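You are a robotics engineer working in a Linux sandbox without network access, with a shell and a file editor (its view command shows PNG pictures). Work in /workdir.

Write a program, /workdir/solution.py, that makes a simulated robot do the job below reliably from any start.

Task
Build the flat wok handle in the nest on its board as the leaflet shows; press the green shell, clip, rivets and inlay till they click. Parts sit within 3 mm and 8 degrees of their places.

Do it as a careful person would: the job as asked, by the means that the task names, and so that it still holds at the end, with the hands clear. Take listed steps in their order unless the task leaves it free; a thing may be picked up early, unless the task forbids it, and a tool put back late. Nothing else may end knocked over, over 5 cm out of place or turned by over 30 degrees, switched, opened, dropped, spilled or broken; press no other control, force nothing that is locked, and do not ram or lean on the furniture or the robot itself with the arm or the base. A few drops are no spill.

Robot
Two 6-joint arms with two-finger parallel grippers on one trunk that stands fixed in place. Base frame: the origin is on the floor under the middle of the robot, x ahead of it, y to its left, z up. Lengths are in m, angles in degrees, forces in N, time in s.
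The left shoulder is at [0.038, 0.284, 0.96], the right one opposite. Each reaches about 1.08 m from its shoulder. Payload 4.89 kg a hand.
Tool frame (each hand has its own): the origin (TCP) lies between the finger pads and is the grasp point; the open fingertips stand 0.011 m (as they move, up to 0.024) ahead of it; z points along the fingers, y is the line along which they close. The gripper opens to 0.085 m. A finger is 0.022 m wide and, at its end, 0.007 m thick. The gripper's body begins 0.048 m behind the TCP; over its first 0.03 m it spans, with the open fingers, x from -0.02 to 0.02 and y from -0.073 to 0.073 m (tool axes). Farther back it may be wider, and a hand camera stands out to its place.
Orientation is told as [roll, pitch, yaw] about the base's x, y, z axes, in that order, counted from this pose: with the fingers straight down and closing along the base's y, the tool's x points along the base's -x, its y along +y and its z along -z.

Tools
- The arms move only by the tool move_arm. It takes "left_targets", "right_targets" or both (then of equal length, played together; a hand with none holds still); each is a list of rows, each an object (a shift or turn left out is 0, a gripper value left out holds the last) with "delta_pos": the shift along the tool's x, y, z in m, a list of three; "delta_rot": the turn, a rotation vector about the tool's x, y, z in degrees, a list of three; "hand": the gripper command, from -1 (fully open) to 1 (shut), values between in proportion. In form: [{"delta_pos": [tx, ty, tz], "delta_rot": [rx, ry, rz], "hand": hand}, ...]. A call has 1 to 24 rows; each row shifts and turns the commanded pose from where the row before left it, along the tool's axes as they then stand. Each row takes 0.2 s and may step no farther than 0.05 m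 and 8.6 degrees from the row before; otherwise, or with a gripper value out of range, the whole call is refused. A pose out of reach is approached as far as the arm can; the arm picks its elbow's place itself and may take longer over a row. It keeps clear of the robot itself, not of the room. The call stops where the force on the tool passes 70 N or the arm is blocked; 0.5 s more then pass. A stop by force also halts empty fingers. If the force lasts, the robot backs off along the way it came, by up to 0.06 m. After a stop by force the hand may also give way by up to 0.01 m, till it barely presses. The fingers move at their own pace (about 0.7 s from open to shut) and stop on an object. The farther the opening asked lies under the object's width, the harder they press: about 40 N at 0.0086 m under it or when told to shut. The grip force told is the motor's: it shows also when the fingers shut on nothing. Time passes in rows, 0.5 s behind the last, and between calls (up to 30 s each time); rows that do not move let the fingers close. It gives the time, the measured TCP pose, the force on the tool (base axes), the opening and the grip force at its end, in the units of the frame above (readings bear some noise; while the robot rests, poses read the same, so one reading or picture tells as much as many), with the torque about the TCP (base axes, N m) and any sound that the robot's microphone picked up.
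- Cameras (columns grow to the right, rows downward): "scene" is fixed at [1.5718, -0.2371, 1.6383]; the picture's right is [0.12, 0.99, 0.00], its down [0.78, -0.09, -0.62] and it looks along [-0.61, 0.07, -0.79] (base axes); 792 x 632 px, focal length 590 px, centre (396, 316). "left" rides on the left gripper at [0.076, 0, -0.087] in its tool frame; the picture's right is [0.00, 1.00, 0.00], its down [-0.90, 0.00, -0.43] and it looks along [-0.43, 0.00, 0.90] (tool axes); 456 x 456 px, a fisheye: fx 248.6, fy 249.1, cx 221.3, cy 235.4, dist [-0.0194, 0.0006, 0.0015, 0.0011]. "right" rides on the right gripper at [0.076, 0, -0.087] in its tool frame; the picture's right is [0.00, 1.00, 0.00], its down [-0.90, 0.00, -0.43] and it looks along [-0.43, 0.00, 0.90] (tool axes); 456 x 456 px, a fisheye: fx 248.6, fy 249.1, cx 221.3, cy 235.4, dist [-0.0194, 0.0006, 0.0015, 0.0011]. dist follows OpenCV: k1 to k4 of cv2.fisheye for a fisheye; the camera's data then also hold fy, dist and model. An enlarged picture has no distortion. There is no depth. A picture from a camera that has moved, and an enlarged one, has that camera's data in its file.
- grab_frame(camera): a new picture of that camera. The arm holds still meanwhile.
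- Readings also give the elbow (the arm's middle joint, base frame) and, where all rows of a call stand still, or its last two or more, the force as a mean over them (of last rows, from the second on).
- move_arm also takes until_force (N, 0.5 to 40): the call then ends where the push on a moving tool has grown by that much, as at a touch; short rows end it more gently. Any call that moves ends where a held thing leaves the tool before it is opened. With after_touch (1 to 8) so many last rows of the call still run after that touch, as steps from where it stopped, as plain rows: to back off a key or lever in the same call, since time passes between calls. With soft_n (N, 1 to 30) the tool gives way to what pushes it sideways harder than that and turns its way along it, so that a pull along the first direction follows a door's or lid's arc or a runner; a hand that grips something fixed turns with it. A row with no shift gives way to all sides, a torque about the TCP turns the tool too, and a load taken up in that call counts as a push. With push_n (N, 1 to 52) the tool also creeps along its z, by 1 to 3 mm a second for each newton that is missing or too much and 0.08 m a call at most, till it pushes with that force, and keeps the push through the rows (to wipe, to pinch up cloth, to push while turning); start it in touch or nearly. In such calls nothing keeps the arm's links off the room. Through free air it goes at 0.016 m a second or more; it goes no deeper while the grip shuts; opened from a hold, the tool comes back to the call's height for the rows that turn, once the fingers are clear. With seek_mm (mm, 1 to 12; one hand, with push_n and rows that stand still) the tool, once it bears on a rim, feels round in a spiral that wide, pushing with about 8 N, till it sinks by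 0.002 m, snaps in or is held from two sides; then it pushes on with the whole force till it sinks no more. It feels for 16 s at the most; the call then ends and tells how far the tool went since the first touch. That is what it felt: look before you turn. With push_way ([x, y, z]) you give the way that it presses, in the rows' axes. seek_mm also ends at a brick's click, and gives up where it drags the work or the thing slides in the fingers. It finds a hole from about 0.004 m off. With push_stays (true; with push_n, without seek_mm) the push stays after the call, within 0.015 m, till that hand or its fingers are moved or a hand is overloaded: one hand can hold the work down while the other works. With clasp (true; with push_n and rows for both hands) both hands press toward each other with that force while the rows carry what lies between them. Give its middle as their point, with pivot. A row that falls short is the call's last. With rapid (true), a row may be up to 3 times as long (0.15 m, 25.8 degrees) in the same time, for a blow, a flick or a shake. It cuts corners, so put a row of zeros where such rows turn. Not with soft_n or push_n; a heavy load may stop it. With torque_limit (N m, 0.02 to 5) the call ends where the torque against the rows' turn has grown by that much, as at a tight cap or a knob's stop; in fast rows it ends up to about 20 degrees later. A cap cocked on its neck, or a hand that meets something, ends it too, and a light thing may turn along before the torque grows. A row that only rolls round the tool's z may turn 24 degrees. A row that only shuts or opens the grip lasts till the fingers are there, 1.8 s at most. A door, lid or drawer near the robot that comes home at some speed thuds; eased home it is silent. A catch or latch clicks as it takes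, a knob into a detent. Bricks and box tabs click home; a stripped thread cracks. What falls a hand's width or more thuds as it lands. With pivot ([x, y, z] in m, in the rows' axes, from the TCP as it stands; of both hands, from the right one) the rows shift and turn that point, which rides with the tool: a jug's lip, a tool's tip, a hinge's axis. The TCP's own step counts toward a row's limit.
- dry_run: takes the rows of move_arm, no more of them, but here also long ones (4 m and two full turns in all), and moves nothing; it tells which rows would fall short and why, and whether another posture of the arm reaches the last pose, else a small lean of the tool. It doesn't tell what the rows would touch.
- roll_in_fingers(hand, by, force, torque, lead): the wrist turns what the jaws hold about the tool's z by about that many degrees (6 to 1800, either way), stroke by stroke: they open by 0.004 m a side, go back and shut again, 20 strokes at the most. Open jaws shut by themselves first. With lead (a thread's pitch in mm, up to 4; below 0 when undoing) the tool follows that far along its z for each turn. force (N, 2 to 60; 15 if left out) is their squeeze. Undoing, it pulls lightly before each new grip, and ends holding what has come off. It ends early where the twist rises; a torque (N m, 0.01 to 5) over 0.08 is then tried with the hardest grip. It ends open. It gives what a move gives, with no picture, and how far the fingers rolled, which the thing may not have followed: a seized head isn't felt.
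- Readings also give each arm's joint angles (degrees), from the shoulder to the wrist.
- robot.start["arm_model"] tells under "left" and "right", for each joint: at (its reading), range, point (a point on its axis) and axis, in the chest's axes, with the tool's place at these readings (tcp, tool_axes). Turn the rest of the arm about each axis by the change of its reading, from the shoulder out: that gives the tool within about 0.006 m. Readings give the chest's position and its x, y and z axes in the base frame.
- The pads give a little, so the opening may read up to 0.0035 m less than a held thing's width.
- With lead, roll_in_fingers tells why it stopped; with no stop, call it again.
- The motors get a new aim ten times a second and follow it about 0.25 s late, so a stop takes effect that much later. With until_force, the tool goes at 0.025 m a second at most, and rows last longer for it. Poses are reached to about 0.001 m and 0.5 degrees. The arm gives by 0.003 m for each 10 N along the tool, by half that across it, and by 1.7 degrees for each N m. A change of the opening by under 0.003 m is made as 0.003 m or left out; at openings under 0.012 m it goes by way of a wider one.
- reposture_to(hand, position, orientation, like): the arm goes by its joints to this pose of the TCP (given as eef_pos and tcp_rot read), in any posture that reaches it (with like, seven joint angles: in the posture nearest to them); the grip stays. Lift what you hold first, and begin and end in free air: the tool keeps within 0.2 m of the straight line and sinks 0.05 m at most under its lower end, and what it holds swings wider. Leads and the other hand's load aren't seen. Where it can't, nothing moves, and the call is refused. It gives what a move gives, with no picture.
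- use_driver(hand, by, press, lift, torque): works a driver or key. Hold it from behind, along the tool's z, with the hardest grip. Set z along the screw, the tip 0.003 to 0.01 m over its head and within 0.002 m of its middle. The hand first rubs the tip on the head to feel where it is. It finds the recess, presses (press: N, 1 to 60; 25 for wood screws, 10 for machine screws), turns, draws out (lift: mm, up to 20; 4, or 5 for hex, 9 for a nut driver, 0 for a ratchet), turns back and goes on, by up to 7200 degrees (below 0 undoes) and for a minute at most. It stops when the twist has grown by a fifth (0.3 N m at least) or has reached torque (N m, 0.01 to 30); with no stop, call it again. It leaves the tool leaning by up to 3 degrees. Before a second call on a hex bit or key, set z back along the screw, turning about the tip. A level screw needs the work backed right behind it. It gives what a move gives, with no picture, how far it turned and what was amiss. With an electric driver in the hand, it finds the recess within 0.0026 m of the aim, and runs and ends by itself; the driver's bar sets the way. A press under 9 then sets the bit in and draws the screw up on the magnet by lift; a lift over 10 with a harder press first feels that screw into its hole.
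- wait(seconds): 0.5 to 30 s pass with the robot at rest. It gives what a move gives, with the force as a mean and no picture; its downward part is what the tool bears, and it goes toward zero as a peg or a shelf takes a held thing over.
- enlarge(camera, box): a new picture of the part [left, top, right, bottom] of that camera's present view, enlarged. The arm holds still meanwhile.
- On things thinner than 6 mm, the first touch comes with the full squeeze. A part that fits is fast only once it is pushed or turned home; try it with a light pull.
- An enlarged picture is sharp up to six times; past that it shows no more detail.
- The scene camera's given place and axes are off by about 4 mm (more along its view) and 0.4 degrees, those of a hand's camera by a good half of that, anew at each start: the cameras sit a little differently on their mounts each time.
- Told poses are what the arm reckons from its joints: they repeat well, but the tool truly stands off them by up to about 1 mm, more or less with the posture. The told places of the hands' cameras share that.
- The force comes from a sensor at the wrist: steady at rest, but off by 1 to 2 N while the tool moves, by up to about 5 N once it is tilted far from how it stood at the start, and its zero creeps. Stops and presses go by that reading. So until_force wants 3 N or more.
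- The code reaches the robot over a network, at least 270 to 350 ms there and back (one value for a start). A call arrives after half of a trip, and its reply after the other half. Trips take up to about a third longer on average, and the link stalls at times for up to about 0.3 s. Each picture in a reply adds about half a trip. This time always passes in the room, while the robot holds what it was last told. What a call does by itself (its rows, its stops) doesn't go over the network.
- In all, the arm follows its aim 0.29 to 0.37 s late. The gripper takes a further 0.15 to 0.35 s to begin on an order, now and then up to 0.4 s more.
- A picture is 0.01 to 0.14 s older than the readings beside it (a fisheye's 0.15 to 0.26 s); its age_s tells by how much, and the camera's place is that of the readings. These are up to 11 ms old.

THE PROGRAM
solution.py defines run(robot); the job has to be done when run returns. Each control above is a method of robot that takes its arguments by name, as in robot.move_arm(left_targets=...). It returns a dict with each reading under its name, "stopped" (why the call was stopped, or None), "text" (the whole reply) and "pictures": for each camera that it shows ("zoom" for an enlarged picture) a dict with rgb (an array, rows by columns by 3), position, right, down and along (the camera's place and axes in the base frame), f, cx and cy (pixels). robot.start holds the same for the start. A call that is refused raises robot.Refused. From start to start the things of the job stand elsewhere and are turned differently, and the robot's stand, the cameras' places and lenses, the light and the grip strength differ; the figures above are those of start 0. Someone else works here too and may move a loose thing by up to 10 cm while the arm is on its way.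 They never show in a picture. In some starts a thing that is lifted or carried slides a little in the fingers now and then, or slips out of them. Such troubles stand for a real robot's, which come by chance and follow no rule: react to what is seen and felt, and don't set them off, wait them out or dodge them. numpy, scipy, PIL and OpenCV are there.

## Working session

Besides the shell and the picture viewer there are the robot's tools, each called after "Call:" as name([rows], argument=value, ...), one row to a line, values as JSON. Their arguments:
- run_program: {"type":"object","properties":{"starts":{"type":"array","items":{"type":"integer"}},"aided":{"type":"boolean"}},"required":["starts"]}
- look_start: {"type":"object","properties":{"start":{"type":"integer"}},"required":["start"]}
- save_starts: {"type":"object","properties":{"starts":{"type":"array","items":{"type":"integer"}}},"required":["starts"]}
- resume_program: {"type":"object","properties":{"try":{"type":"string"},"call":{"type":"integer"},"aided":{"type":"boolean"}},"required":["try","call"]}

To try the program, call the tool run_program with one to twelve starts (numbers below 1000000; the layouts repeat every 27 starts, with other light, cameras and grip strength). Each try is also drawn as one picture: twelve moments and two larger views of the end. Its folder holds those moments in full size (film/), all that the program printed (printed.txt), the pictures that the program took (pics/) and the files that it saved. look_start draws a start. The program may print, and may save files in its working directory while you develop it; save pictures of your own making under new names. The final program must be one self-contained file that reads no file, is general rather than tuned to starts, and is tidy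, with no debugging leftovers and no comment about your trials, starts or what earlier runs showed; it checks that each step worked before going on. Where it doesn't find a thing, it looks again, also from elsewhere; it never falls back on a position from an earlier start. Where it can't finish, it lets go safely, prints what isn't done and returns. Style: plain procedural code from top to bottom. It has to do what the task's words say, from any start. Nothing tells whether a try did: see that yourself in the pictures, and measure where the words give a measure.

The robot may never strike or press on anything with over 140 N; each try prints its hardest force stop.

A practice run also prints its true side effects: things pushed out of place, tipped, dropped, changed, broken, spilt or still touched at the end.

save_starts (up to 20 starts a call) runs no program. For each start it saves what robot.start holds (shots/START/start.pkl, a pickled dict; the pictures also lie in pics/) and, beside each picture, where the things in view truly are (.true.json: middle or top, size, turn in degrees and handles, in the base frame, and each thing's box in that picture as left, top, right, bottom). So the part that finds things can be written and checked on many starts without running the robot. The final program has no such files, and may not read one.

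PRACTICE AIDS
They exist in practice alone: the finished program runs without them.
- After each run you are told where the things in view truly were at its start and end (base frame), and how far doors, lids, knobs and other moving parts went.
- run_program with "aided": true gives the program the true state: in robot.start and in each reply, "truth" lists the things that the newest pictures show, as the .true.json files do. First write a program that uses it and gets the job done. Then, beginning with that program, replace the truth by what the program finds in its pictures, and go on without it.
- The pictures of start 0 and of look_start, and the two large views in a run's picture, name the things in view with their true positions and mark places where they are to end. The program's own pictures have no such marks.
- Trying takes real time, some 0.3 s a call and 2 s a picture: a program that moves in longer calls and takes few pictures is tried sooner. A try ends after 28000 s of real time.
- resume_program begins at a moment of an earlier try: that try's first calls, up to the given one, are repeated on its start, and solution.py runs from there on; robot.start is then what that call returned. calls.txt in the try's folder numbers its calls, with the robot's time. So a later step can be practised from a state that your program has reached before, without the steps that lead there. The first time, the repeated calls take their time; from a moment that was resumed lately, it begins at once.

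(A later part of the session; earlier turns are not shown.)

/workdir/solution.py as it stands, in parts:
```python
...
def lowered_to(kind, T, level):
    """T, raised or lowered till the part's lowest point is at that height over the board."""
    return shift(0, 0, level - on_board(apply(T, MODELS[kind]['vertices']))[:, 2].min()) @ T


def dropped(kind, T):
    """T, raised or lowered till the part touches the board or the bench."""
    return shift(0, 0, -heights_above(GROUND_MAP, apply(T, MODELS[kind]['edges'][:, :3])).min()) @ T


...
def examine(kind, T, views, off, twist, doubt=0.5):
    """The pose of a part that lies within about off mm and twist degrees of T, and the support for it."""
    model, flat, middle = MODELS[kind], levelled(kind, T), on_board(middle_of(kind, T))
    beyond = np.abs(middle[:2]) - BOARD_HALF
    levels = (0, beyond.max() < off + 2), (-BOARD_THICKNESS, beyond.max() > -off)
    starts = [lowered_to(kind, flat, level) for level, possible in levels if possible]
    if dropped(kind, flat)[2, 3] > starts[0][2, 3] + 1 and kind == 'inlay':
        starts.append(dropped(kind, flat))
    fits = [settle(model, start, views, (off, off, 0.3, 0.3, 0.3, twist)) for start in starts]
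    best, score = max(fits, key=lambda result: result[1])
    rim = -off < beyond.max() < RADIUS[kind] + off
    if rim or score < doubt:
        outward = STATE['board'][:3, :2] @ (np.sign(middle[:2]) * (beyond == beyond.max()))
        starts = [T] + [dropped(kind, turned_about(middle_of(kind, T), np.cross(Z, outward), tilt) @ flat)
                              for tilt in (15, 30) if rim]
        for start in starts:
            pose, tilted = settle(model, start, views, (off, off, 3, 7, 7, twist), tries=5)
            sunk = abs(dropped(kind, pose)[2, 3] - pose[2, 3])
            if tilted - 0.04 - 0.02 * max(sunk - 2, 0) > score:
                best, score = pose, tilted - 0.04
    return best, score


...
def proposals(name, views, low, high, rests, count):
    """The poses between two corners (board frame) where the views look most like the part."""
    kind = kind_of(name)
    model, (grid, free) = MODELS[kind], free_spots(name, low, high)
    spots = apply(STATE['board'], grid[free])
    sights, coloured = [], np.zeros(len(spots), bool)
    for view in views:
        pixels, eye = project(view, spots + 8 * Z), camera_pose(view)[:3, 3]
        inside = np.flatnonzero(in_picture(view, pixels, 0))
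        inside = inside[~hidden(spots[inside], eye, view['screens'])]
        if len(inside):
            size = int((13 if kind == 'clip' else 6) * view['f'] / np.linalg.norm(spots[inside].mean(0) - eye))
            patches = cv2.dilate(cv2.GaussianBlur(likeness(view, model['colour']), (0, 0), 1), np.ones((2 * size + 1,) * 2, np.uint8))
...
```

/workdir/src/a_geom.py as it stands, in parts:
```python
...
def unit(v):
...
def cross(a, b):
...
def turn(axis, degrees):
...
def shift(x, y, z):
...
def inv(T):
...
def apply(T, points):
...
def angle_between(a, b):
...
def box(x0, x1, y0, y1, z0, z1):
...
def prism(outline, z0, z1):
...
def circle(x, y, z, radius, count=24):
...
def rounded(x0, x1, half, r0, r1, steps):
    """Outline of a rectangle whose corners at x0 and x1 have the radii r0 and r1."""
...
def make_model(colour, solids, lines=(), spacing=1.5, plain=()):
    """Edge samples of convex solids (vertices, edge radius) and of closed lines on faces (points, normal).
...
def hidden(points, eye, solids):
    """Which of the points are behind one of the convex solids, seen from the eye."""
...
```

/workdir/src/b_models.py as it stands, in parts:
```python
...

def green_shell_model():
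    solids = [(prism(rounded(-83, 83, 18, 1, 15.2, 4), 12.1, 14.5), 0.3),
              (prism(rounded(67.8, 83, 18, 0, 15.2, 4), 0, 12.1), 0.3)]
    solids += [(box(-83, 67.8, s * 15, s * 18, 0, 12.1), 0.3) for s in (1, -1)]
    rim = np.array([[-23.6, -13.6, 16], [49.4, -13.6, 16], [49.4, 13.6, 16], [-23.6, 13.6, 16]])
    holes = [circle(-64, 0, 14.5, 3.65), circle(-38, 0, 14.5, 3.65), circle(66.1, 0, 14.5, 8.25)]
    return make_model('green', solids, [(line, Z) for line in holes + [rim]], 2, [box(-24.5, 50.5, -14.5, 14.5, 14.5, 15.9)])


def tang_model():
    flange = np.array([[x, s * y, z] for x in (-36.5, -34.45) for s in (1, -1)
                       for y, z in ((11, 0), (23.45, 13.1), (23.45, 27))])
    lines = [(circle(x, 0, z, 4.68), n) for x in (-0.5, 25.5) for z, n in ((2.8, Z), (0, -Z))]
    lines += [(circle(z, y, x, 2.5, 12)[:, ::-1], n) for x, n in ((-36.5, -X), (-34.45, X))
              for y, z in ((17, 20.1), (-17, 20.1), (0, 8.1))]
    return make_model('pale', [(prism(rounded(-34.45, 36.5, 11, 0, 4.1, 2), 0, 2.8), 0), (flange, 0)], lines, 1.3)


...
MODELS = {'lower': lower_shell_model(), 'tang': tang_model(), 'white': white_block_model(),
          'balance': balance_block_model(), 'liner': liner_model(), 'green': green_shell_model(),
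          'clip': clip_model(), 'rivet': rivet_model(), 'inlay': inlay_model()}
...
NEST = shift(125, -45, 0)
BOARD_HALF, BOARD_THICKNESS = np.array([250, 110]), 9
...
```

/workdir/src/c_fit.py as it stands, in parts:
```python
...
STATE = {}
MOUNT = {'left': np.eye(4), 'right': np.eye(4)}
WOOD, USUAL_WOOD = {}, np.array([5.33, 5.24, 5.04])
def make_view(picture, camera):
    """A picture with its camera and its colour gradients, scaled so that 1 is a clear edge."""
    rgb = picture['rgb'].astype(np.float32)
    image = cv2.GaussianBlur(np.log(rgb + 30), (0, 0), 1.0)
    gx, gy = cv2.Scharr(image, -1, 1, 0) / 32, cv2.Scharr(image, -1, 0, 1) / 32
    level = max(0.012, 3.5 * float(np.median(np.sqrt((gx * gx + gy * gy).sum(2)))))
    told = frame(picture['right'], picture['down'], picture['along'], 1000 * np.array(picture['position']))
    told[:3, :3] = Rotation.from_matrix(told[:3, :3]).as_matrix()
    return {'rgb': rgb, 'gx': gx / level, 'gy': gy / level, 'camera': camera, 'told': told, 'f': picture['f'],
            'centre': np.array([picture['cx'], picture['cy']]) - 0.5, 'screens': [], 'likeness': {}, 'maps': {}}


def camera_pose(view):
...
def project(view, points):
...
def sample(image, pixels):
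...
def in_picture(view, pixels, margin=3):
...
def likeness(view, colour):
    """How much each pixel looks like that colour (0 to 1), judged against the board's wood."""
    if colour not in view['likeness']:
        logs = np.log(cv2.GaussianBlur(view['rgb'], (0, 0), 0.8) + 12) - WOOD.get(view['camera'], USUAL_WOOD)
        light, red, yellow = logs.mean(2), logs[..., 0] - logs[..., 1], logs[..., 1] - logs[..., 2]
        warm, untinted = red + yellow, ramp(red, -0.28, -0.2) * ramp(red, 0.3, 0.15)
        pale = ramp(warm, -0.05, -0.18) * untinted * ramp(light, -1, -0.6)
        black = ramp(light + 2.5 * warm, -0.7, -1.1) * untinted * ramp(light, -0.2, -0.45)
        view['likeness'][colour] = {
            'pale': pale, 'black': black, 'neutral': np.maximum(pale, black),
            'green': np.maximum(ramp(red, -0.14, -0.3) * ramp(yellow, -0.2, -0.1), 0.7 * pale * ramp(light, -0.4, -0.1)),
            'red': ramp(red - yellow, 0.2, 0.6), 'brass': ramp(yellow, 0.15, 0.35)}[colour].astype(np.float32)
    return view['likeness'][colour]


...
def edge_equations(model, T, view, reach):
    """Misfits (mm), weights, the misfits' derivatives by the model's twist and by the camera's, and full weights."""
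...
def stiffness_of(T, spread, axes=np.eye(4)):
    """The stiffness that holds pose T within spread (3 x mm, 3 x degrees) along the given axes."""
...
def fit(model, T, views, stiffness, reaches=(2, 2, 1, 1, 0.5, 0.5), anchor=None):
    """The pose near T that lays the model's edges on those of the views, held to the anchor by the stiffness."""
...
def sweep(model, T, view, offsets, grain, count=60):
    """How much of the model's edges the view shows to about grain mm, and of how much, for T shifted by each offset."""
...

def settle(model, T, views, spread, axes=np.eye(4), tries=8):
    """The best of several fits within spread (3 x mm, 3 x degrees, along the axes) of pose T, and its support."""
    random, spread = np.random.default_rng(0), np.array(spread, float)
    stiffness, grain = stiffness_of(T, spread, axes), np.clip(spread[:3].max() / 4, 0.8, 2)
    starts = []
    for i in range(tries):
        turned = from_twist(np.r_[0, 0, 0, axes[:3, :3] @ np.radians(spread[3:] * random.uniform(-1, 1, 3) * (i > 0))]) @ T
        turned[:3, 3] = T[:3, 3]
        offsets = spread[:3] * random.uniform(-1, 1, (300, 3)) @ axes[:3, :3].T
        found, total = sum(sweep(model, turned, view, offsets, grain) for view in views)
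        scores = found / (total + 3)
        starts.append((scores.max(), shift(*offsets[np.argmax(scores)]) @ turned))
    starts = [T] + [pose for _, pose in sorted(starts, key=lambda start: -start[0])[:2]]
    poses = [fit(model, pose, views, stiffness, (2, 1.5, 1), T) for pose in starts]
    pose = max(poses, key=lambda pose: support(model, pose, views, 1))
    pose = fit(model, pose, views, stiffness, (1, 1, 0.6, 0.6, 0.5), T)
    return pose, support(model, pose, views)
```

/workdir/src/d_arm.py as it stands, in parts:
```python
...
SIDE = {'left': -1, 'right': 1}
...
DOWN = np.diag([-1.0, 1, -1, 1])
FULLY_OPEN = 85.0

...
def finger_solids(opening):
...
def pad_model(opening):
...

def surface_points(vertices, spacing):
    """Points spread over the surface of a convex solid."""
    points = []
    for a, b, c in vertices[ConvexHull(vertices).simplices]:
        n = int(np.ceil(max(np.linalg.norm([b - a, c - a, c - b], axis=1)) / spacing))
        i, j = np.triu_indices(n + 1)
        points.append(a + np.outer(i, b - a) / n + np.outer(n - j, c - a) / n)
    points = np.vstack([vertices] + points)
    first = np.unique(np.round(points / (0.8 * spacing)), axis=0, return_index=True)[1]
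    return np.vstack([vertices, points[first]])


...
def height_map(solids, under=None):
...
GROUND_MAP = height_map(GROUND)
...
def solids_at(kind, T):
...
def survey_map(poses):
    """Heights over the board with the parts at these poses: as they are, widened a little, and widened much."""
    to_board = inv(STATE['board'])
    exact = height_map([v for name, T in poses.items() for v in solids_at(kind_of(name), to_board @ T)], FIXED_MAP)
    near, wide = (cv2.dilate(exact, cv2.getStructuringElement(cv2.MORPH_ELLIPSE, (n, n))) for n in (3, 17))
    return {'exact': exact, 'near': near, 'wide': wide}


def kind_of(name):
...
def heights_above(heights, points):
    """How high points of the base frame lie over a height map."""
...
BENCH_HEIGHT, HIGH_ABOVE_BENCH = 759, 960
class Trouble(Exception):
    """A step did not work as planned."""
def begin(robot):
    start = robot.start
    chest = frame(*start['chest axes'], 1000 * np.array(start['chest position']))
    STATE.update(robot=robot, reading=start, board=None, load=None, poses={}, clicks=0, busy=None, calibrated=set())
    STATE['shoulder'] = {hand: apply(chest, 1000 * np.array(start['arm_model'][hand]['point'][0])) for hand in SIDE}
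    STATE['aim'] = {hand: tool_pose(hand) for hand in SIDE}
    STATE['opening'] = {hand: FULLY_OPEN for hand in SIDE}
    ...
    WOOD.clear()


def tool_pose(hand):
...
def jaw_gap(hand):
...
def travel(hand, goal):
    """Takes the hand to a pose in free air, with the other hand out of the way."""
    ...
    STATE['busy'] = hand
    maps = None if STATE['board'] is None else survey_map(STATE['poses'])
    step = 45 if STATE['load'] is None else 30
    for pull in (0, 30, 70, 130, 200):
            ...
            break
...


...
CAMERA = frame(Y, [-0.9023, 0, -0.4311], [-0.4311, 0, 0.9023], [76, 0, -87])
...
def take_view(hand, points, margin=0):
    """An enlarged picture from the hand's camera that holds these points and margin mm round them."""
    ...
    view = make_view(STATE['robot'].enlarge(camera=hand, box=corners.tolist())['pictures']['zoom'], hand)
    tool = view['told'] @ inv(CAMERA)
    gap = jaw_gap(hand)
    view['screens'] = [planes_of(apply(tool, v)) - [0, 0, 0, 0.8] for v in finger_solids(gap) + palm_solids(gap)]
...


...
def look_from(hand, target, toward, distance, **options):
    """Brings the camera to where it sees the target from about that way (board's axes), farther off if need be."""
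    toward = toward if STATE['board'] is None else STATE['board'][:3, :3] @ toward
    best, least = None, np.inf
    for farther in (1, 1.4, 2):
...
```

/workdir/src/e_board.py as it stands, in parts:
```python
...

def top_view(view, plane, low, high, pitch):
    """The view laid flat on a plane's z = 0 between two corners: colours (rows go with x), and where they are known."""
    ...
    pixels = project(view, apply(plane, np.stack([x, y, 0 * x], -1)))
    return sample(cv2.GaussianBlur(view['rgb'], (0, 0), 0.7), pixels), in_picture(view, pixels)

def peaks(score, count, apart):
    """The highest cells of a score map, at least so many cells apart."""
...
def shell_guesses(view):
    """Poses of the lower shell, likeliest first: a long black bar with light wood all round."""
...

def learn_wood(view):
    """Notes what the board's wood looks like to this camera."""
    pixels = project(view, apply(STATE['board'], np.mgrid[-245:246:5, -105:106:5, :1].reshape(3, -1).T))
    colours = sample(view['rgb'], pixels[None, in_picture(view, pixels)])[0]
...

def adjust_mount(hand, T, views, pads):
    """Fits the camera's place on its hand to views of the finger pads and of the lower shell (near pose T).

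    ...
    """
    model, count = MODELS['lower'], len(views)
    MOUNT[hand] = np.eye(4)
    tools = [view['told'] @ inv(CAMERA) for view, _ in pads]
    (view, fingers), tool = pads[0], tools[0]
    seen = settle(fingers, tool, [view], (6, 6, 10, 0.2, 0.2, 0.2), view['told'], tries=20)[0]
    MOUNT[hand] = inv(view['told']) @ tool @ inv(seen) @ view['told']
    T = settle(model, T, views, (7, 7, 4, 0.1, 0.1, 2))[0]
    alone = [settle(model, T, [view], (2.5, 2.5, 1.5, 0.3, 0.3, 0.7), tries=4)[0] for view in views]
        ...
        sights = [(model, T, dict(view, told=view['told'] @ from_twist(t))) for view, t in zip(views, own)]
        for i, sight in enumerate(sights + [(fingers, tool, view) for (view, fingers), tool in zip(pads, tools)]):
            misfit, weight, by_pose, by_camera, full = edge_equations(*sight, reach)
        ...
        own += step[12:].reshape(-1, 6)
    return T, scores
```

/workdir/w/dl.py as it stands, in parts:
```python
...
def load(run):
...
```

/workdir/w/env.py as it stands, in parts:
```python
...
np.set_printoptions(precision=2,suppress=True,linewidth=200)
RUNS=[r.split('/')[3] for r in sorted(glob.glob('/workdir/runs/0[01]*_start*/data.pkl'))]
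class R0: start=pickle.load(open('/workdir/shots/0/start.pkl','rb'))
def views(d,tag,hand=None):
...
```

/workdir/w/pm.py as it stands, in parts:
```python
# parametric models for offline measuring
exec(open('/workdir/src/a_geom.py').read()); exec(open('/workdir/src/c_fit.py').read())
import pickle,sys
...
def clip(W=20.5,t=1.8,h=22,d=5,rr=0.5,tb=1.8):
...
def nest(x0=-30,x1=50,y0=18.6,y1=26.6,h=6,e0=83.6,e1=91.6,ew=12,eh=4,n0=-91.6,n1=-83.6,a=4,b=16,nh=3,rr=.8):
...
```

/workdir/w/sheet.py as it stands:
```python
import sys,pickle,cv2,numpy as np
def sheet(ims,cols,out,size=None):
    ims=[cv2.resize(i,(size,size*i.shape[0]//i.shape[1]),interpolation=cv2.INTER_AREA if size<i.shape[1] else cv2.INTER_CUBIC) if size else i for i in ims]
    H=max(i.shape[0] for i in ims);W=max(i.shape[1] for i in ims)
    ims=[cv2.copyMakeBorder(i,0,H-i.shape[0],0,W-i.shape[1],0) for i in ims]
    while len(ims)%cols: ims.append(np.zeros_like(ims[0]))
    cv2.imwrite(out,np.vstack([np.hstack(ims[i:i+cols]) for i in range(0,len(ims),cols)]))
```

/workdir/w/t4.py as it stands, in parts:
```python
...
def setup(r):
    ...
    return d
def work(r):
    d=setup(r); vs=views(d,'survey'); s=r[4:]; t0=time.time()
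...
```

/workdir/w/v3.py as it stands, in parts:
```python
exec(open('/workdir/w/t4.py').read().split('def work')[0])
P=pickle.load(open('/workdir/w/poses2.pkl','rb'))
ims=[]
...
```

View /workdir/w/a.png

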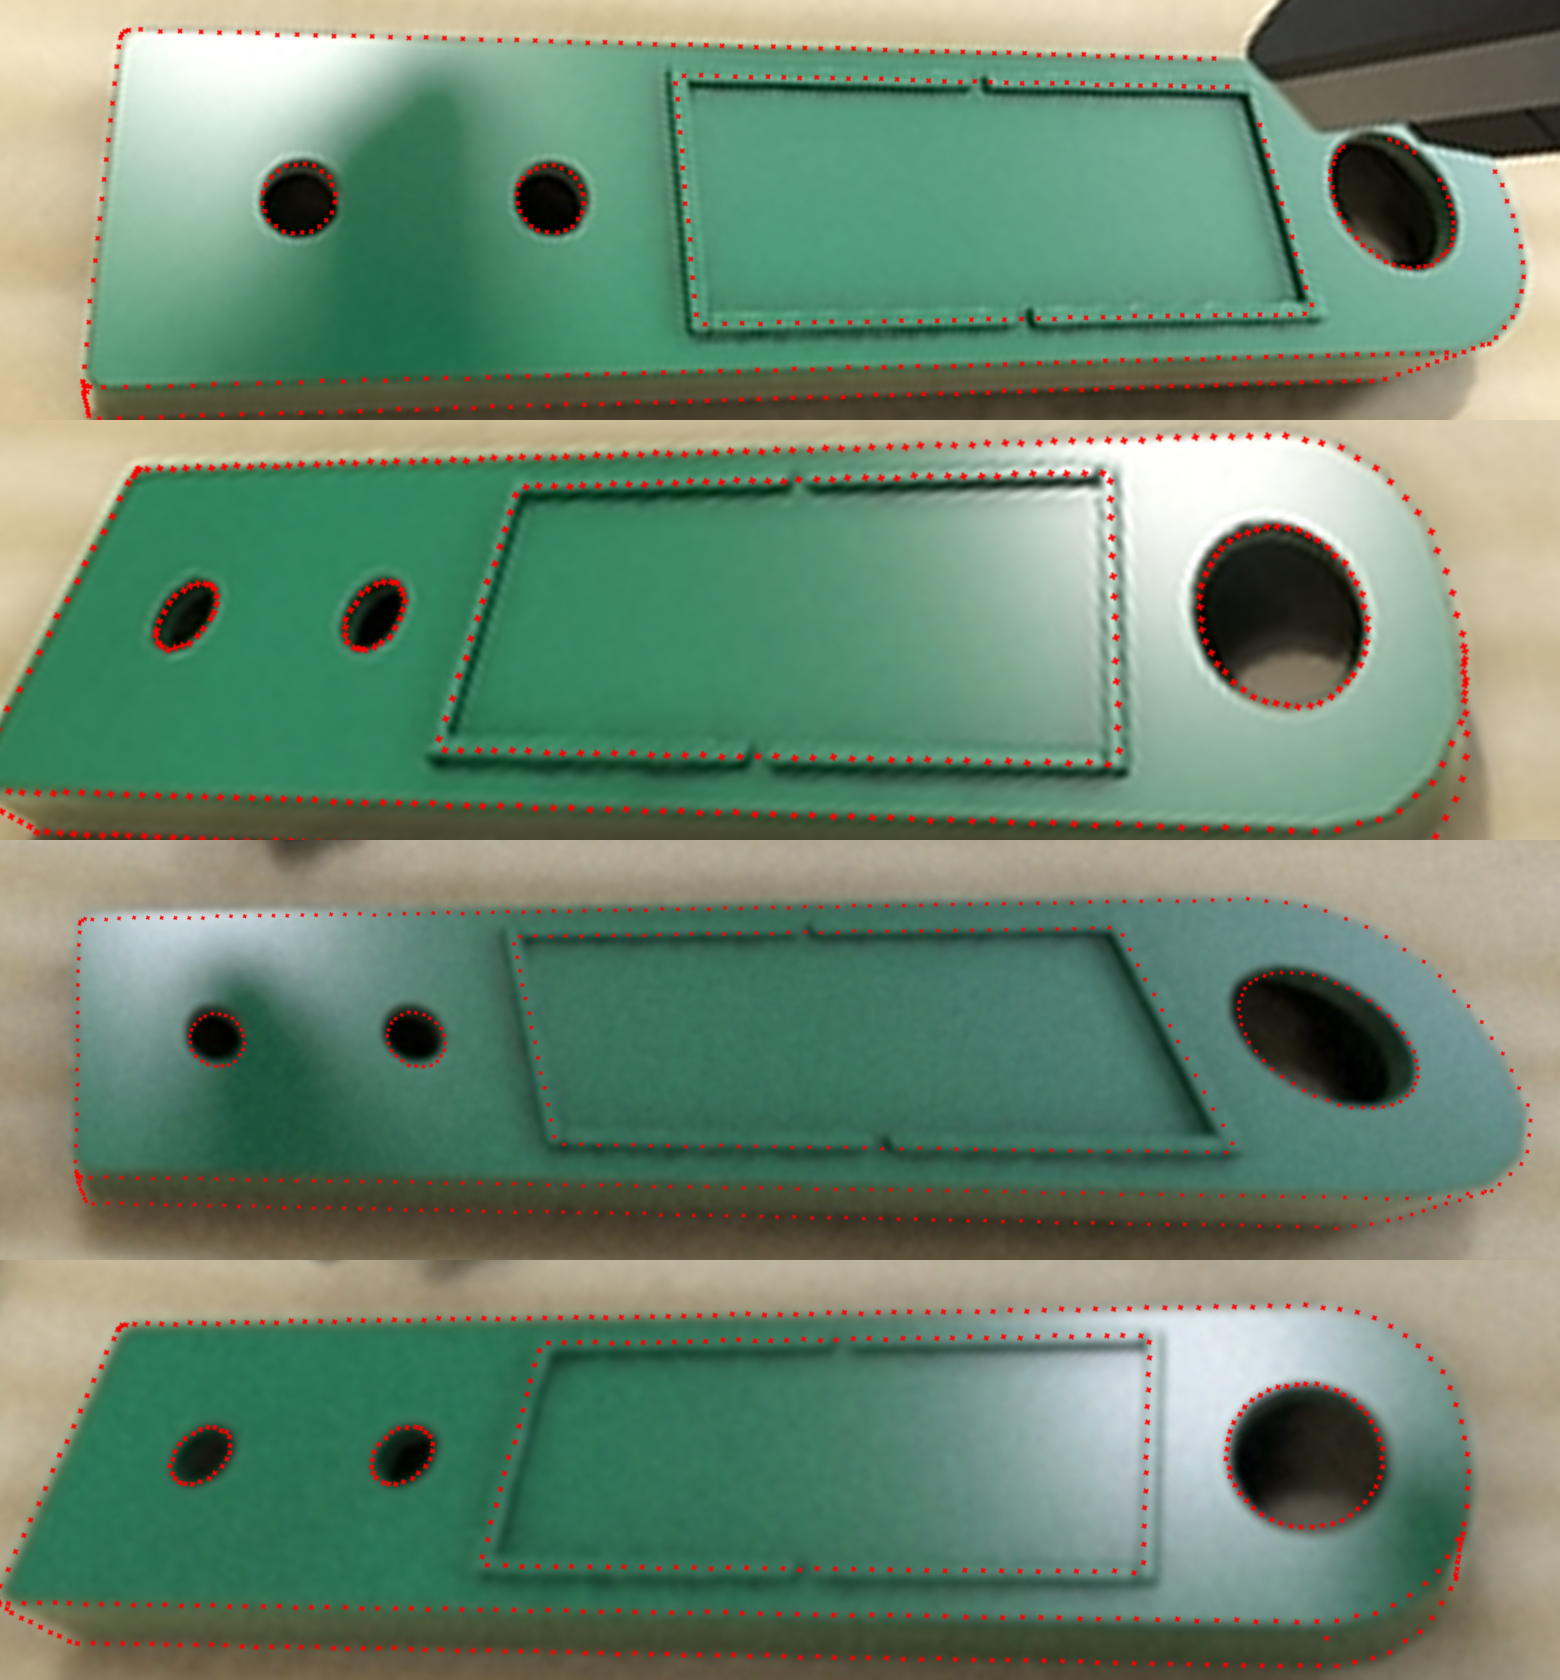

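```bash
cd /workdir; cat > w/t7.py <<'E'
exec(open('/workdir/w/t4.py').read().split('def work')[0])
P=pickle.load(open('/workdir/w/poses2.pkl','rb'))
D=[]
for r in RUNS[1:15]:
    d=setup(r); vs=views(d,'green')
    for v in vs:
        v['told']=camera_pose(v); likeness(v,'green'); v['camera']='x'; del v['o']
    D.append((vs,P[r]['green']))
MOUNT['x']=np.eye(4)
def mk(p):
    L,W,H=p['L'],p['W'],p['H']
    solids=[(prism(rounded(-L,L,W,p['r0'],p['r1'],4),H-2.4,H),p['e']),(prism(rounded(L-p['r1'],L,W,0,p['r1'],4),0,H-2.4),p['e'])]
    solids+=[(box(-L,L-p['r1'],s*15,s*W,0,H-2.4),p['e']) for s in(1,-1)]
    a,b,t,h,c=p['a'],p['b'],p['t'],p['h'],p['c']
    solids+=[(box(c-a-t,c+a+t,s*b,s*(b+t),H,H+h),0) for s in(1,-1)]+[(box(c+s*a,c+s*(a+t),-b,b,H,H+h),0) for s in(1,-1)]
    holes=[circle(p['x1'],0,H,p['rh']),circle(p['x2'],0,H,p['rh']),circle(p['x3'],0,H,p['R'])]
    return make_model('green',solids,[(l,Z) for l in holes],2)
def score(p):
    m=mk(p); s=[]
    for vs,T in D:
        for v in vs:
            T2=fit(m,T,[v],stiffness_of(T,(2,2,.3,.2,.2,1)),(1,.6,.5))
            _,w,_,_,full=edge_equations(m,T2,v,0.7); s.append((w.sum(),full.sum()))
    s=np.array(s); return s[:,0].mean(),(s[:,0]/s[:,1]).mean()
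p=dict(L=83,W=18,H=14.5,r0=1,r1=15.2,e=.3,a=35.6,b=12.6,t=1.8,h=1.5,c=13,x1=-64,x2=-38,x3=66.1,rh=3.65,R=8.25)
print(score(p))
with mp.Pool(2) as pool:
  for rnd in range(2):
    for k in('W','L','H','a','b','t','h','c','r1','x1','x2','x3','rh','R'):
        st=(.6 if k in('r1','H') else .3)/(1+rnd*.5)
        s0=score(p)[0]; (a,_),(b,_)=pool.map(score,[dict(p,**{k:p[k]+x}) for x in(-st,st)])
        x=np.clip(st*(b-a)/2/max(2*s0-a-b,abs(b-a)/2,1e-6),-st,st); p[k]=round(p[k]+x,2)
    print(p,score(p),flush=True)
E
time python w/t7.py 2>&1 | sed 's/np.float64//g'
```

```text
((342.14146473304965), (0.4172846104499746))
{'L': (83.04), 'W': (17.98), 'H': (14.51), 'r0': 1, 'r1': (15.01), 'e': 0.3, 'a': (35.3), 'b': (12.3), 't': (1.5), 'h': (1.2), 'c': (13.03), 'x1': (-64.07), 'x2': (-38.08), 'x3': (66.11), 'rh': (3.66), 'R': (8.34)} ((390.64209808950454), (0.48023581568881285))
{'L': (83.07), 'W': (18.0), 'H': (14.16), 'r0': 1, 'r1': (14.72), 'e': 0.3, 'a': (35.1), 'b': (12.1), 't': (1.5), 'h': (1.0), 'c': (13.06), 'x1': (-64.16), 'x2': (-38.13), 'x3': (66.23), 'rh': (3.65), 'R': (8.36)} ((414.69593758489697), (0.511122340933572))
real	1m16.146s
user	1m26.087s
sys	0m1.950s
```

```bash
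cd /workdir; python - <<'E'
import re
def sub(f,a,b):
    s=open(f).read(); assert s.count(a)==1,(f,a,s.count(a)); open(f,'w').write(s.replace(a,b))
s=open('src/b_models.py').read()
a=s.index('def green_shell_model'); b=s.index('def tang_model')
s=s[:a]+'''def green_shell_model():
    solids = [(prism(rounded(-83, 83, 18, 1, 15, 4), 12, 14.4), 0.3), (prism(rounded(68, 83, 18, 0, 15, 4), 0, 12), 0.3)]
    solids += [(box(-83, 68, s * 15, s * 18, 0, 12), 0.3) for s in (1, -1)]
    solids += [(box(-23.8, 49.8, s * 12.3, s * 13.8, 14.4, 15.6), 0) for s in (1, -1)]
    solids += [(box(13 + s * 35.3, 13 + s * 36.8, -12.3, 12.3, 14.4, 15.6), 0) for s in (1, -1)]
    holes = [circle(-64.05, 0, 14.4, 3.65), circle(-38.05, 0, 14.4, 3.65), circle(66.1, 0, 14.4, 8.35)]
    return make_model('green', solids, [(line, Z) for line in holes], 2)


'''+s[b:]
open('src/b_models.py','w').write(s)

sub('src/c_fit.py',"""    rgb = picture['rgb'].astype(np.float32)
    image = cv2.GaussianBlur(np.log(rgb + 30), (0, 0), 1.0)""","""    rgb = np.array(picture['rgb'], np.uint8)
    image = cv2.GaussianBlur(np.log(np.float32(rgb) + 30), (0, 0), 1.0)""")
sub('src/c_fit.py',"cv2.GaussianBlur(view['rgb'], (0, 0), 0.8) + 12)","cv2.GaussianBlur(np.float32(view['rgb']), (0, 0), 0.8) + 12)")
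sub('src/e_board.py',"cv2.GaussianBlur(view['rgb'], (0, 0), 0.7)","cv2.GaussianBlur(np.float32(view['rgb']), (0, 0), 0.7)")
sub('src/e_board.py','''def learn_wood(view):
    """Notes what the board's wood looks like to this camera."""
    pixels = project(view, apply(STATE['board'], np.mgrid[-245:246:5, -105:106:5, :1].reshape(3, -1).T))''','''def learn_wood(view, shell):
    """Notes what the wood round the lower shell looks like to this camera."""
    spots = np.mgrid[-120:121:4, -56:57:4, :1].reshape(3, -1).T
    pixels = project(view, apply(shell, spots[(np.abs(spots[:, 0]) > 96) | (np.abs(spots[:, 1]) > 30)]))''')
sub('src/e_board.py','''def adjust_mount(hand, T, views, pads):
    """Fits the camera's place on its hand to views of the finger pads and of the lower shell (near pose T).''','''def adjust_mount(hand, T, views, pad_view):
    """Fits the camera's place on its hand to a view of the open fingers and views of the lower shell (near pose T).''')
sub('src/e_board.py','''    model, count = MODELS['lower'], len(views)
    MOUNT[hand] = np.eye(4)
    tools = [view['told'] @ inv(CAMERA) for view, _ in pads]
    (view, fingers), tool = pads[0], tools[0]
    seen = settle(fingers, tool, [view], (6, 6, 10, 0.2, 0.2, 0.2), view['told'], tries=20)[0]
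    MOUNT[hand] = inv(view['told']) @ tool @ inv(seen) @ view['told']
''','''    model, fingers, count = MODELS['lower'], pad_model(FULLY_OPEN), len(views)
    MOUNT[hand], eye = np.eye(4), pad_view['told']
    tool = eye @ inv(CAMERA)
    seen = settle(fingers, tool, [pad_view], (6, 6, 10, 0.2, 0.2, 0.2), eye, tries=20)[0]
    MOUNT[hand] = inv(eye) @ tool @ inv(seen) @ eye
''')
sub('src/e_board.py',"enumerate(sights + [(fingers, tool, view) for (view, fingers), tool in zip(pads, tools)])","enumerate(sights + [(fingers, tool, pad_view)])")
sub('src/e_board.py',"    return T, scores\n",'''    return T, min(scores)


def set_board(shell):
    """Fixes the board's frame by the pose of the lower shell in its nest."""
    level = shift(*shell[:2, 3], BENCH_HEIGHT) @ turn(Z, np.degrees(np.arctan2(shell[1, 0], shell[0, 0])))
    STATE['board'], STATE['poses']['lower'] = level @ inv(NEST), level


def find_shell():
    """Looks for the lower shell from high up, and gives a view of it."""
    for x, y in ((790, -110), (680, 30), (720, -280)):
        travel('right', shift(x, y, 1170) @ DOWN)
        for guess in shell_guesses(take_view('right', box(x - 240, x + 260, y - 240, y + 310, BENCH_HEIGHT, BENCH_HEIGHT))):
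            view = take_view('right', apply(guess, SHELL_BOX), 20)
            learn_wood(view, guess)
            T, score = best_of(settle(MODELS['lower'], guess @ turn(Z, way), [view], (7, 7, 0.5, 0.1, 0.1, 4), tries=16)
                               for way in (0, 180))
            if score > 0.25:
                set_board(T)
                return view
    raise Trouble('the black lower shell was not found')


def calibrate(hand, far_views):
    """Finds how the hand's camera sits on its mount, and gives the lower shell's pose as that camera sees it."""
    shell, axes = STATE['poses']['lower'], STATE['board'][:3, :3]
    for spot, distance in ((-20, 210), (60, 240), (-100, 225)):
        views = []
        for toward, facing in (((-0.1, -0.2, 1), Y), ((-0.8, 0, 1), X), ((0.5, -0.3, 1), (-1, 0.2, 0))):
            look_from(hand, shell[:3, 3], toward, distance, facing=axes @ facing)
            views.append(take_view(hand, apply(shell, SHELL_BOX), 6))
        learn_wood(views[0], shell)
        look_from(hand, apply(STATE['board'], spot * X), (-0.2, -0.5, 1), 200, rays=(35,))
        pad_view = take_view(hand, apply(tool_pose(hand), np.vstack(finger_solids(FULLY_OPEN)[::2])), 4)
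        T, score = adjust_mount(hand, shell, views + far_views, dict(pad_view, screens=[]))
        if score > 0.25:
            return T
    raise Trouble('the %s camera could not be calibrated' % hand)
''')
sub('src/e_board.py',"def top_view(","SHELL_BOX = box(-85, 85, -20, 20, 0, 14)\n\n\ndef top_view(")
sub('src/d_arm.py',"FULLY_OPEN = 85.0","FULLY_OPEN = 85.2")
sub('src/c_fit.py',"def settle(",'''def best_of(fits):
    return max(fits, key=lambda result: result[1], default=(None, 0))


def settle(''')
sub('src/d_arm.py',"poses={}, clicks=0, busy=None, calibrated=set())","poses={}, done=[], clicked=set(), busy=None)")
sub('src/d_arm.py',"""    tool = view['told'] @ inv(CAMERA)
    gap = jaw_gap(hand)""","""    tool = STATE['aim'][hand] = view['told'] @ inv(CAMERA)
    gap = jaw_gap(hand)""")
sub('src/d_arm.py',"""    toward = toward if STATE['board'] is None else STATE['board'][:3, :3] @ toward
""","""    toward = STATE['board'][:3, :3] @ toward
""")
sub('src/d_arm.py',"""    maps = None if STATE['board'] is None else survey_map(STATE['poses'])
    for i in""","""    maps = survey_map(STATE['poses'])
    for i in""")
sub('src/d_arm.py',"""    near, wide = (cv2.dilate(exact, cv2.getStructuringElement(cv2.MORPH_ELLIPSE, (n, n))) for n in (3, 17))
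    return {'exact': exact, 'near': near, 'wide': wide}""","""    near, roomy, wide = (cv2.dilate(exact, cv2.getStructuringElement(cv2.MORPH_ELLIPSE, (n, n))) for n in (3, 7, 17))
    return {'exact': exact, 'near': near, 'roomy': roomy, 'wide': wide}""")
sub('src/d_arm.py',"as they are, widened a little, and widened much.","as they are, and widened by 1, 3 and 8 mm.")
E
cat > src/f_find.py <<'E'


# ---------------------------------------------------------------- finding the loose parts

# How each kind can lie: the turn that lays it so, and the span of headings that look different.
USUAL_RESTS = {'inlay': [(turn(X, 0), 180)], 'green': [(turn(X, 0), 360)], 'white': [(turn(X, 0), 180)],
               'balance': [(turn(X, 0), 180)], 'tang': [(turn(X, 0), 360)], 'clip': [(turn(Y, 90), 360), (turn(X, 0), 180)],
               'liner': [(turn(X, 0), 1), (turn(Y, 90), 360)],
               'rivet': [(turn(Y, 94), 360), (turn(Y, 67), 360), (turn(Y, 180), 1)]}
OTHER_RESTS = {'inlay': [(turn(X, 180), 180), (turn(X, 90), 180)],
               'green': [(turn(X, a), 360) for a in (180, 90, -90)],
               'white': [(turn(X, 90), 180), (turn(Y, 90), 180)], 'balance': [(turn(X, 90), 180), (turn(Y, 90), 180)],
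               'tang': [(turn(Y, -20) @ turn(X, 180), 360), (turn(Y, -90), 360), (turn(X, 46), 360), (turn(X, -46), 360)],
               'clip': [(turn(X, 180), 180), (turn(X, 90), 360)], 'liner': [], 'rivet': []}
# The support from which a part counts as found, in the order in which the parts are best told apart.
FOUND = {'inlay': 0.42, 'green': 0.28, 'liner': 0.42, 'rivet': 0.37, 'white': 0.48, 'tang': 0.37, 'balance': 0.4, 'clip': 0.48}
ROUND = ('liner', 'rivet')
MIDDLE = {kind: (model['vertices'].min(0) + model['vertices'].max(0)) / 2 for kind, model in MODELS.items()}
RADIUS = {kind: np.linalg.norm(model['vertices'] - MIDDLE[kind], axis=1).max() for kind, model in MODELS.items()}
BENCH_LOW, BENCH_HIGH = np.array([-300, -150]), np.array([290, 165])
STATIONS = ((-0.45, -0.25, 1), (0.3, -0.3, 1)), ((-0.3, 0.15, 1), (0, -0.6, 1))


def middle_of(kind, T):
    return apply(T, MIDDLE[kind])


def on_board(points):
    return apply(inv(STATE['board']), points)


def turned_about(point, axis, degrees):
    return shift(*point) @ turn(axis, degrees) @ shift(*-point)


def others_than(name):
    return {other: T for other, T in STATE['poses'].items() if other != name}


def lowered_to(kind, T, level):
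    """T, raised or lowered till the part's lowest point is at that height over the board."""
    return shift(0, 0, level - on_board(apply(T, MODELS[kind]['vertices']))[:, 2].min()) @ T


def dropped(kind, T, heights=GROUND_MAP):
    """T, raised or lowered till the part touches the board or the bench."""
    return shift(0, 0, -heights_above(heights, apply(T, MODELS[kind]['edges'][:, :3])).min()) @ T


def levelled(kind, T):
    """T, turned about the part's middle into the nearest ways in which it can lie on a level top."""
    up = T[2, :3]
    ups = np.array([rest[2, :3] for rest, _ in USUAL_RESTS[kind] + OTHER_RESTS[kind]])
    if kind in ROUND:
        ups = np.c_[np.outer(np.hypot(ups[:, 0], ups[:, 1]), unit(up[:2])), ups[:, 2]]
    elif kind in ('white', 'balance', 'clip'):
        ups = np.unique(np.round(np.vstack([ups, ups * [-1, -1, 1]]), 6), axis=0)
    nearest = ups[np.argmax(ups @ up)]
    return [turned_about(middle_of(kind, T), np.cross(now, Z), angle_between(now, Z)) @ T
            for now in ups[angle_between(ups, nearest) < 30] @ T[:3, :3].T]


def examine(kind, T, views, off, twist, doubt=0.5):
    """The pose of a part that lies within about off mm and twist degrees of T, and the support for it."""
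    model, flats, middle = MODELS[kind], levelled(kind, T), on_board(middle_of(kind, T))
    beyond = np.abs(middle[:2]) - BOARD_HALF
    levels = [level for level, possible in ((0, beyond.max() < off + 2), (-BOARD_THICKNESS, beyond.max() > -off)) if possible]
    starts = [lowered_to(kind, flat, level) for flat in flats for level in levels]
    if kind == 'inlay' and dropped(kind, flats[0])[2, 3] > starts[0][2, 3] + 1:
        starts.append(dropped(kind, flats[0]))
    if kind == 'liner' and abs(T[2, 2]) < 0.5:
        starts += [turned_about(start[:3, 3], Z, 180) @ start for start in starts]
    best, score = best_of(settle(model, start, views, (off, off, 0.3, 0.3, 0.3, twist)) for start in starts)
    rim = -off < beyond.max() < RADIUS[kind] + off or -8 < beyond.max() < 0
    if rim or score < doubt:
        outward = STATE['board'][:3, :2] @ (np.sign(middle[:2]) * (beyond == beyond.max()))
        leaning = [dropped(kind, turned_about(middle_of(kind, T), np.cross(Z, outward), tilt) @ flats[0]) for tilt in (15, 30)]
        for start in [T] + leaning * rim:
            pose, tilted = settle(model, start, views, (off, off, 3, 7, 7, twist), tries=5)
            tilted -= 0.04 + 0.02 * max(abs(dropped(kind, pose)[2, 3] - pose[2, 3]) - 2, 0)
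            if tilted > score:
                best, score = pose, tilted
    if kind == 'inlay':
        return best_of([(best, score)] + [settle(model, best @ shift(4.9 * k, 0, 0), views, (1, 1, 0.3, 0.3, 0.3, 1), tries=1)
                                          for k in (-1, 1)])
    return best, score


def free_spots(name, low, high):
    """A grid of places on the board and bench (board frame), and which of them no other part is known to take."""
    low, high = np.maximum(low, BENCH_LOW - 60), np.minimum(high, BENCH_HIGH + 30)
    x, y = np.meshgrid(np.arange(low[0], high[0], 3), np.arange(low[1], high[1], 3), indexing='ij')
    spots = np.stack([x, y, np.where((np.abs(x) < BOARD_HALF[0]) & (np.abs(y) < BOARD_HALF[1]), 0, -BOARD_THICKNESS)], -1)
    others = height_map([v for other, T in others_than(name).items() for v in solids_at(kind_of(other), inv(STATE['board']) @ T)])
    return spots, heights_above(others, apply(STATE['board'], spots)) > 0


def proposals(name, views, low, high, rests, count, lean=None):
    """The poses between two corners (board frame) where the views look most like the part.

    With lean, the part is tilted that way, as it is where it lies half on the board and half on the bench.
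    """
    kind = kind_of(name)
    model, (grid, free) = MODELS[kind], free_spots(name, low, high)
    if lean is not None:
        grid[..., 2] = -BOARD_THICKNESS
    spots = apply(STATE['board'], grid[free])
    sights, coloured = [], np.zeros(len(spots), bool)
    for view in views:
        pixels, eye = project(view, spots + 8 * Z), camera_pose(view)[:3, 3]
        inside = np.flatnonzero(in_picture(view, pixels, 0))
        inside = inside[~hidden(spots[inside], eye, view['screens'])]
        if len(inside):
            size = int((13 if kind == 'clip' else 6) * view['f'] / np.linalg.norm(spots[inside].mean(0) - eye))
            patches = cv2.GaussianBlur(likeness(view, model['colour']), (0, 0), 1)
            patches = cv2.dilate(patches, np.ones((2 * size + 1,) * 2, np.uint8))
            coloured[inside] |= sample(patches, pixels[inside, None])[:, 0] > 0.4
            sights.append((view, inside))
    sights = [(view, inside[coloured[inside]]) for view, inside in sights if coloured[inside].any()]
    if not sights or not rests:
        return []
    axes = STATE['board'] if lean is None else STATE['board'] @ lean
    best, turns, lies = np.full(len(spots), -np.inf), np.zeros(len(spots), int), []
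    for rest, span in rests:
        for heading in np.arange(0, span, min(300 / RADIUS[kind], 20)):
            lies.append(lowered_to(kind, axes @ turn(Z, heading) @ rest @ shift(*-MIDDLE[kind]), 0))
            lies[-1][:3, 3] -= STATE['board'][:3, 3]
            sums = np.zeros((2, len(spots)))
            for view, inside in sights:
                centre = spots[inside].mean(0)
                sums[:, inside] += sweep(model, shift(*centre) @ lies[-1], view, spots[inside] - centre, 1.8, 40)
            scores = np.where(coloured, sums[0] / (sums[1] + 2 * RADIUS[kind]), -np.inf)
            turns[scores > best], best = len(lies) - 1, np.maximum(best, scores)
    table, index = np.full(free.shape, -np.inf), np.zeros(free.shape, int)
    table[free], index[free] = best, np.arange(len(spots))
    return [shift(*spots[index[cell]]) @ lies[turns[index[cell]]]
            for cell in peaks(table, count, 4) if table[cell] > 0.75 * table.max()]


def views_of(kind, T, views):
    return [view for view in views if in_picture(view, project(view, apply(T, MODELS[kind]['vertices']))).mean() > 0.3]


def search(name, views, low, high):
    """Likely poses of the part in the views between two corners (board frame) with their support, the best first."""
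    kind = kind_of(name)
    fits = [examine(kind, T, views_of(kind, T, views), 3, 10, 0.3) for T in proposals(name, views, low, high, USUAL_RESTS[kind], 3)]
    if best_of(fits)[1] < FOUND[kind] + 0.05:
        more = proposals(name, views, low, high, OTHER_RESTS[kind], 2)
        for outward in (X, -X, Y, -Y):
            edge, half = outward[:2] * (BOARD_HALF + 3), np.where(outward[:2], 15, BOARD_HALF + 15)
            more += proposals(name, views, np.maximum(low, edge - half), np.minimum(high, edge + half),
                              USUAL_RESTS[kind][:1], 1, turn(np.cross(Z, outward), 22))
        fits += [examine(kind, T, views_of(kind, T, views), 3, 10, 0.3) for T in more]
    for view in views:
        view.update(likeness={}, maps={})
    return sorted(fits, key=lambda result: -result[1])


def bench_views(low, high, stations):
    """Views that cover the bench between two corners (board frame) from each of the stations."""
    board, views = STATE['board'], []
    counts = np.ceil((high - low) / 245).astype(int)
    size = (high - low) / counts
    for toward in stations:
        look_from('right', apply(board, [*(low + high) / 2, 0]), toward, 430, rays=(0, 8), facing=board[:3, 1])
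        for tile in np.ndindex(*counts):
            (x0, y0), (x1, y1) = low + size * tile - 4, low + size * tile + size + 4
            views.append(take_view('right', apply(board, box(x0, x1, y0, y1, 0, 0))))
    return views


def survey(names):
    """Finds roughly where these parts lie."""
    views = bench_views(BENCH_LOW, BENCH_HIGH, STATIONS[0])
    for name in sorted(names, key=lambda name: list(FOUND).index(kind_of(name))):
        T, score = best_of(search(name, views, BENCH_LOW, BENCH_HIGH))
        if score > 0.2:
            STATE['poses'][name] = T
E
cat > w/t4.py <<'E'
exec(open('/workdir/w/env.py').read())
import multiprocessing as mp
cal=pickle.load(open('/workdir/w/cal.pkl','rb'))
N={'bracket tang':'tang','white heat block':'white','balance block':'balance','brass hole liner':'liner','steel neck clip':'clip','black push rivet':'rivet','green upper shell':'green'}
def setup(r):
    d=load(r); begin(R0)
    for h in SIDE: MOUNT[h],L,WOOD[h]=cal[r][h]
    set_board(cal[r]['right'][1])
    return d
def work(r):
    d=setup(r); vs=views(d,'survey'); s=r[4:]; t0=time.time()
    for name in('inlay','green','liner','rivet 1','rivet 2','white','tang','balance','clip'):
        k=kind_of(name); t=time.time()
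        fits=search(name,vs,BENCH_LOW,BENCH_HIGH); T,sc=best_of(fits)
        if T is None: s+=f' | {name} NONE'; continue
        STATE['poses'][name]=T
        tr=[x for x in d['truth'] if N[x['name']]==k]; m=middle_of(k,T)
        other=max([f[1] for f in fits if np.linalg.norm(middle_of(k,f[0])-m)>12]+[0])
        e=min([np.linalg.norm(m-1000*np.array(x['centre'])) for x in tr]) if tr else np.linalg.norm(on_board(m)-[-175,-70,12])
        s+=f" | {name[:2]} {sc:.2f}/{other:.2f} {e:.1f}{'!!' if e>4 else ''}"
    print(s,round(time.time()-t0),flush=True); return STATE['poses']
if __name__=='__main__':
    with mp.Pool(2) as p: res=dict(zip(RUNS,p.map(work,RUNS,1)))
    pickle.dump(res,open('/workdir/w/poses.pkl','wb'))
E
sed -i "s#/workdir/runs/0\[01\]\*_start\*/data.pkl#/workdir/runs/0[01][089]_start*/data.pkl#" w/env.py
time python w/t4.py
```

```text
start35 | in 0.73/0.00 1.3 | gr 0.50/0.34 2.3 | li 0.53/0.00 2.0 | ri 0.55/0.53 2.0 | ri 0.53/0.00 1.5 | wh 0.68/0.00 1.8 | ta 0.53/0.00 1.5 | ba 0.55/0.00 1.7 | cl 0.63/0.00 2.3 31multiprocessing.pool.RemoteTraceback: 
"""
Traceback (most recent call last):
  File "/workdir/w/t4.py", line 14, in work
    fits=search(name,vs,BENCH_LOW,BENCH_HIGH); T,sc=best_of(fits)
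  File "/workdir/src/f_find.py", line 147, in search
    fits = [examine(kind, T, views_of(kind, T, views), 3, 10, 0.3) for T in proposals(name, views, low, high, USUAL_RESTS[kind], 3)]
            ~~~~~~~^^^^^^^^^^^^^^^^^^^^^^^^^^^^^^^^^^^^^^^^^^^^^^^
  File "/workdir/src/f_find.py", line 78, in examine
    for start in [T] + leaning * rim:
                       ~~~~~~~~^~~~~
TypeError: can't multiply sequence by non-int of type 'numpy.bool'
"""

The above exception was the direct cause of the following exception:

Traceback (most recent call last):
  File "/workdir/w/t4.py", line 23, in <module>
    with mp.Pool(2) as p: res=dict(zip(RUNS,p.map(work,RUNS,1)))
                                            ~~~~~^^^^^^^^^^^^^
TypeError: can't multiply sequence by non-int of type 'numpy.bool'

real	2m48.278s
user	4m52.966s
sys	0m13.635s
```

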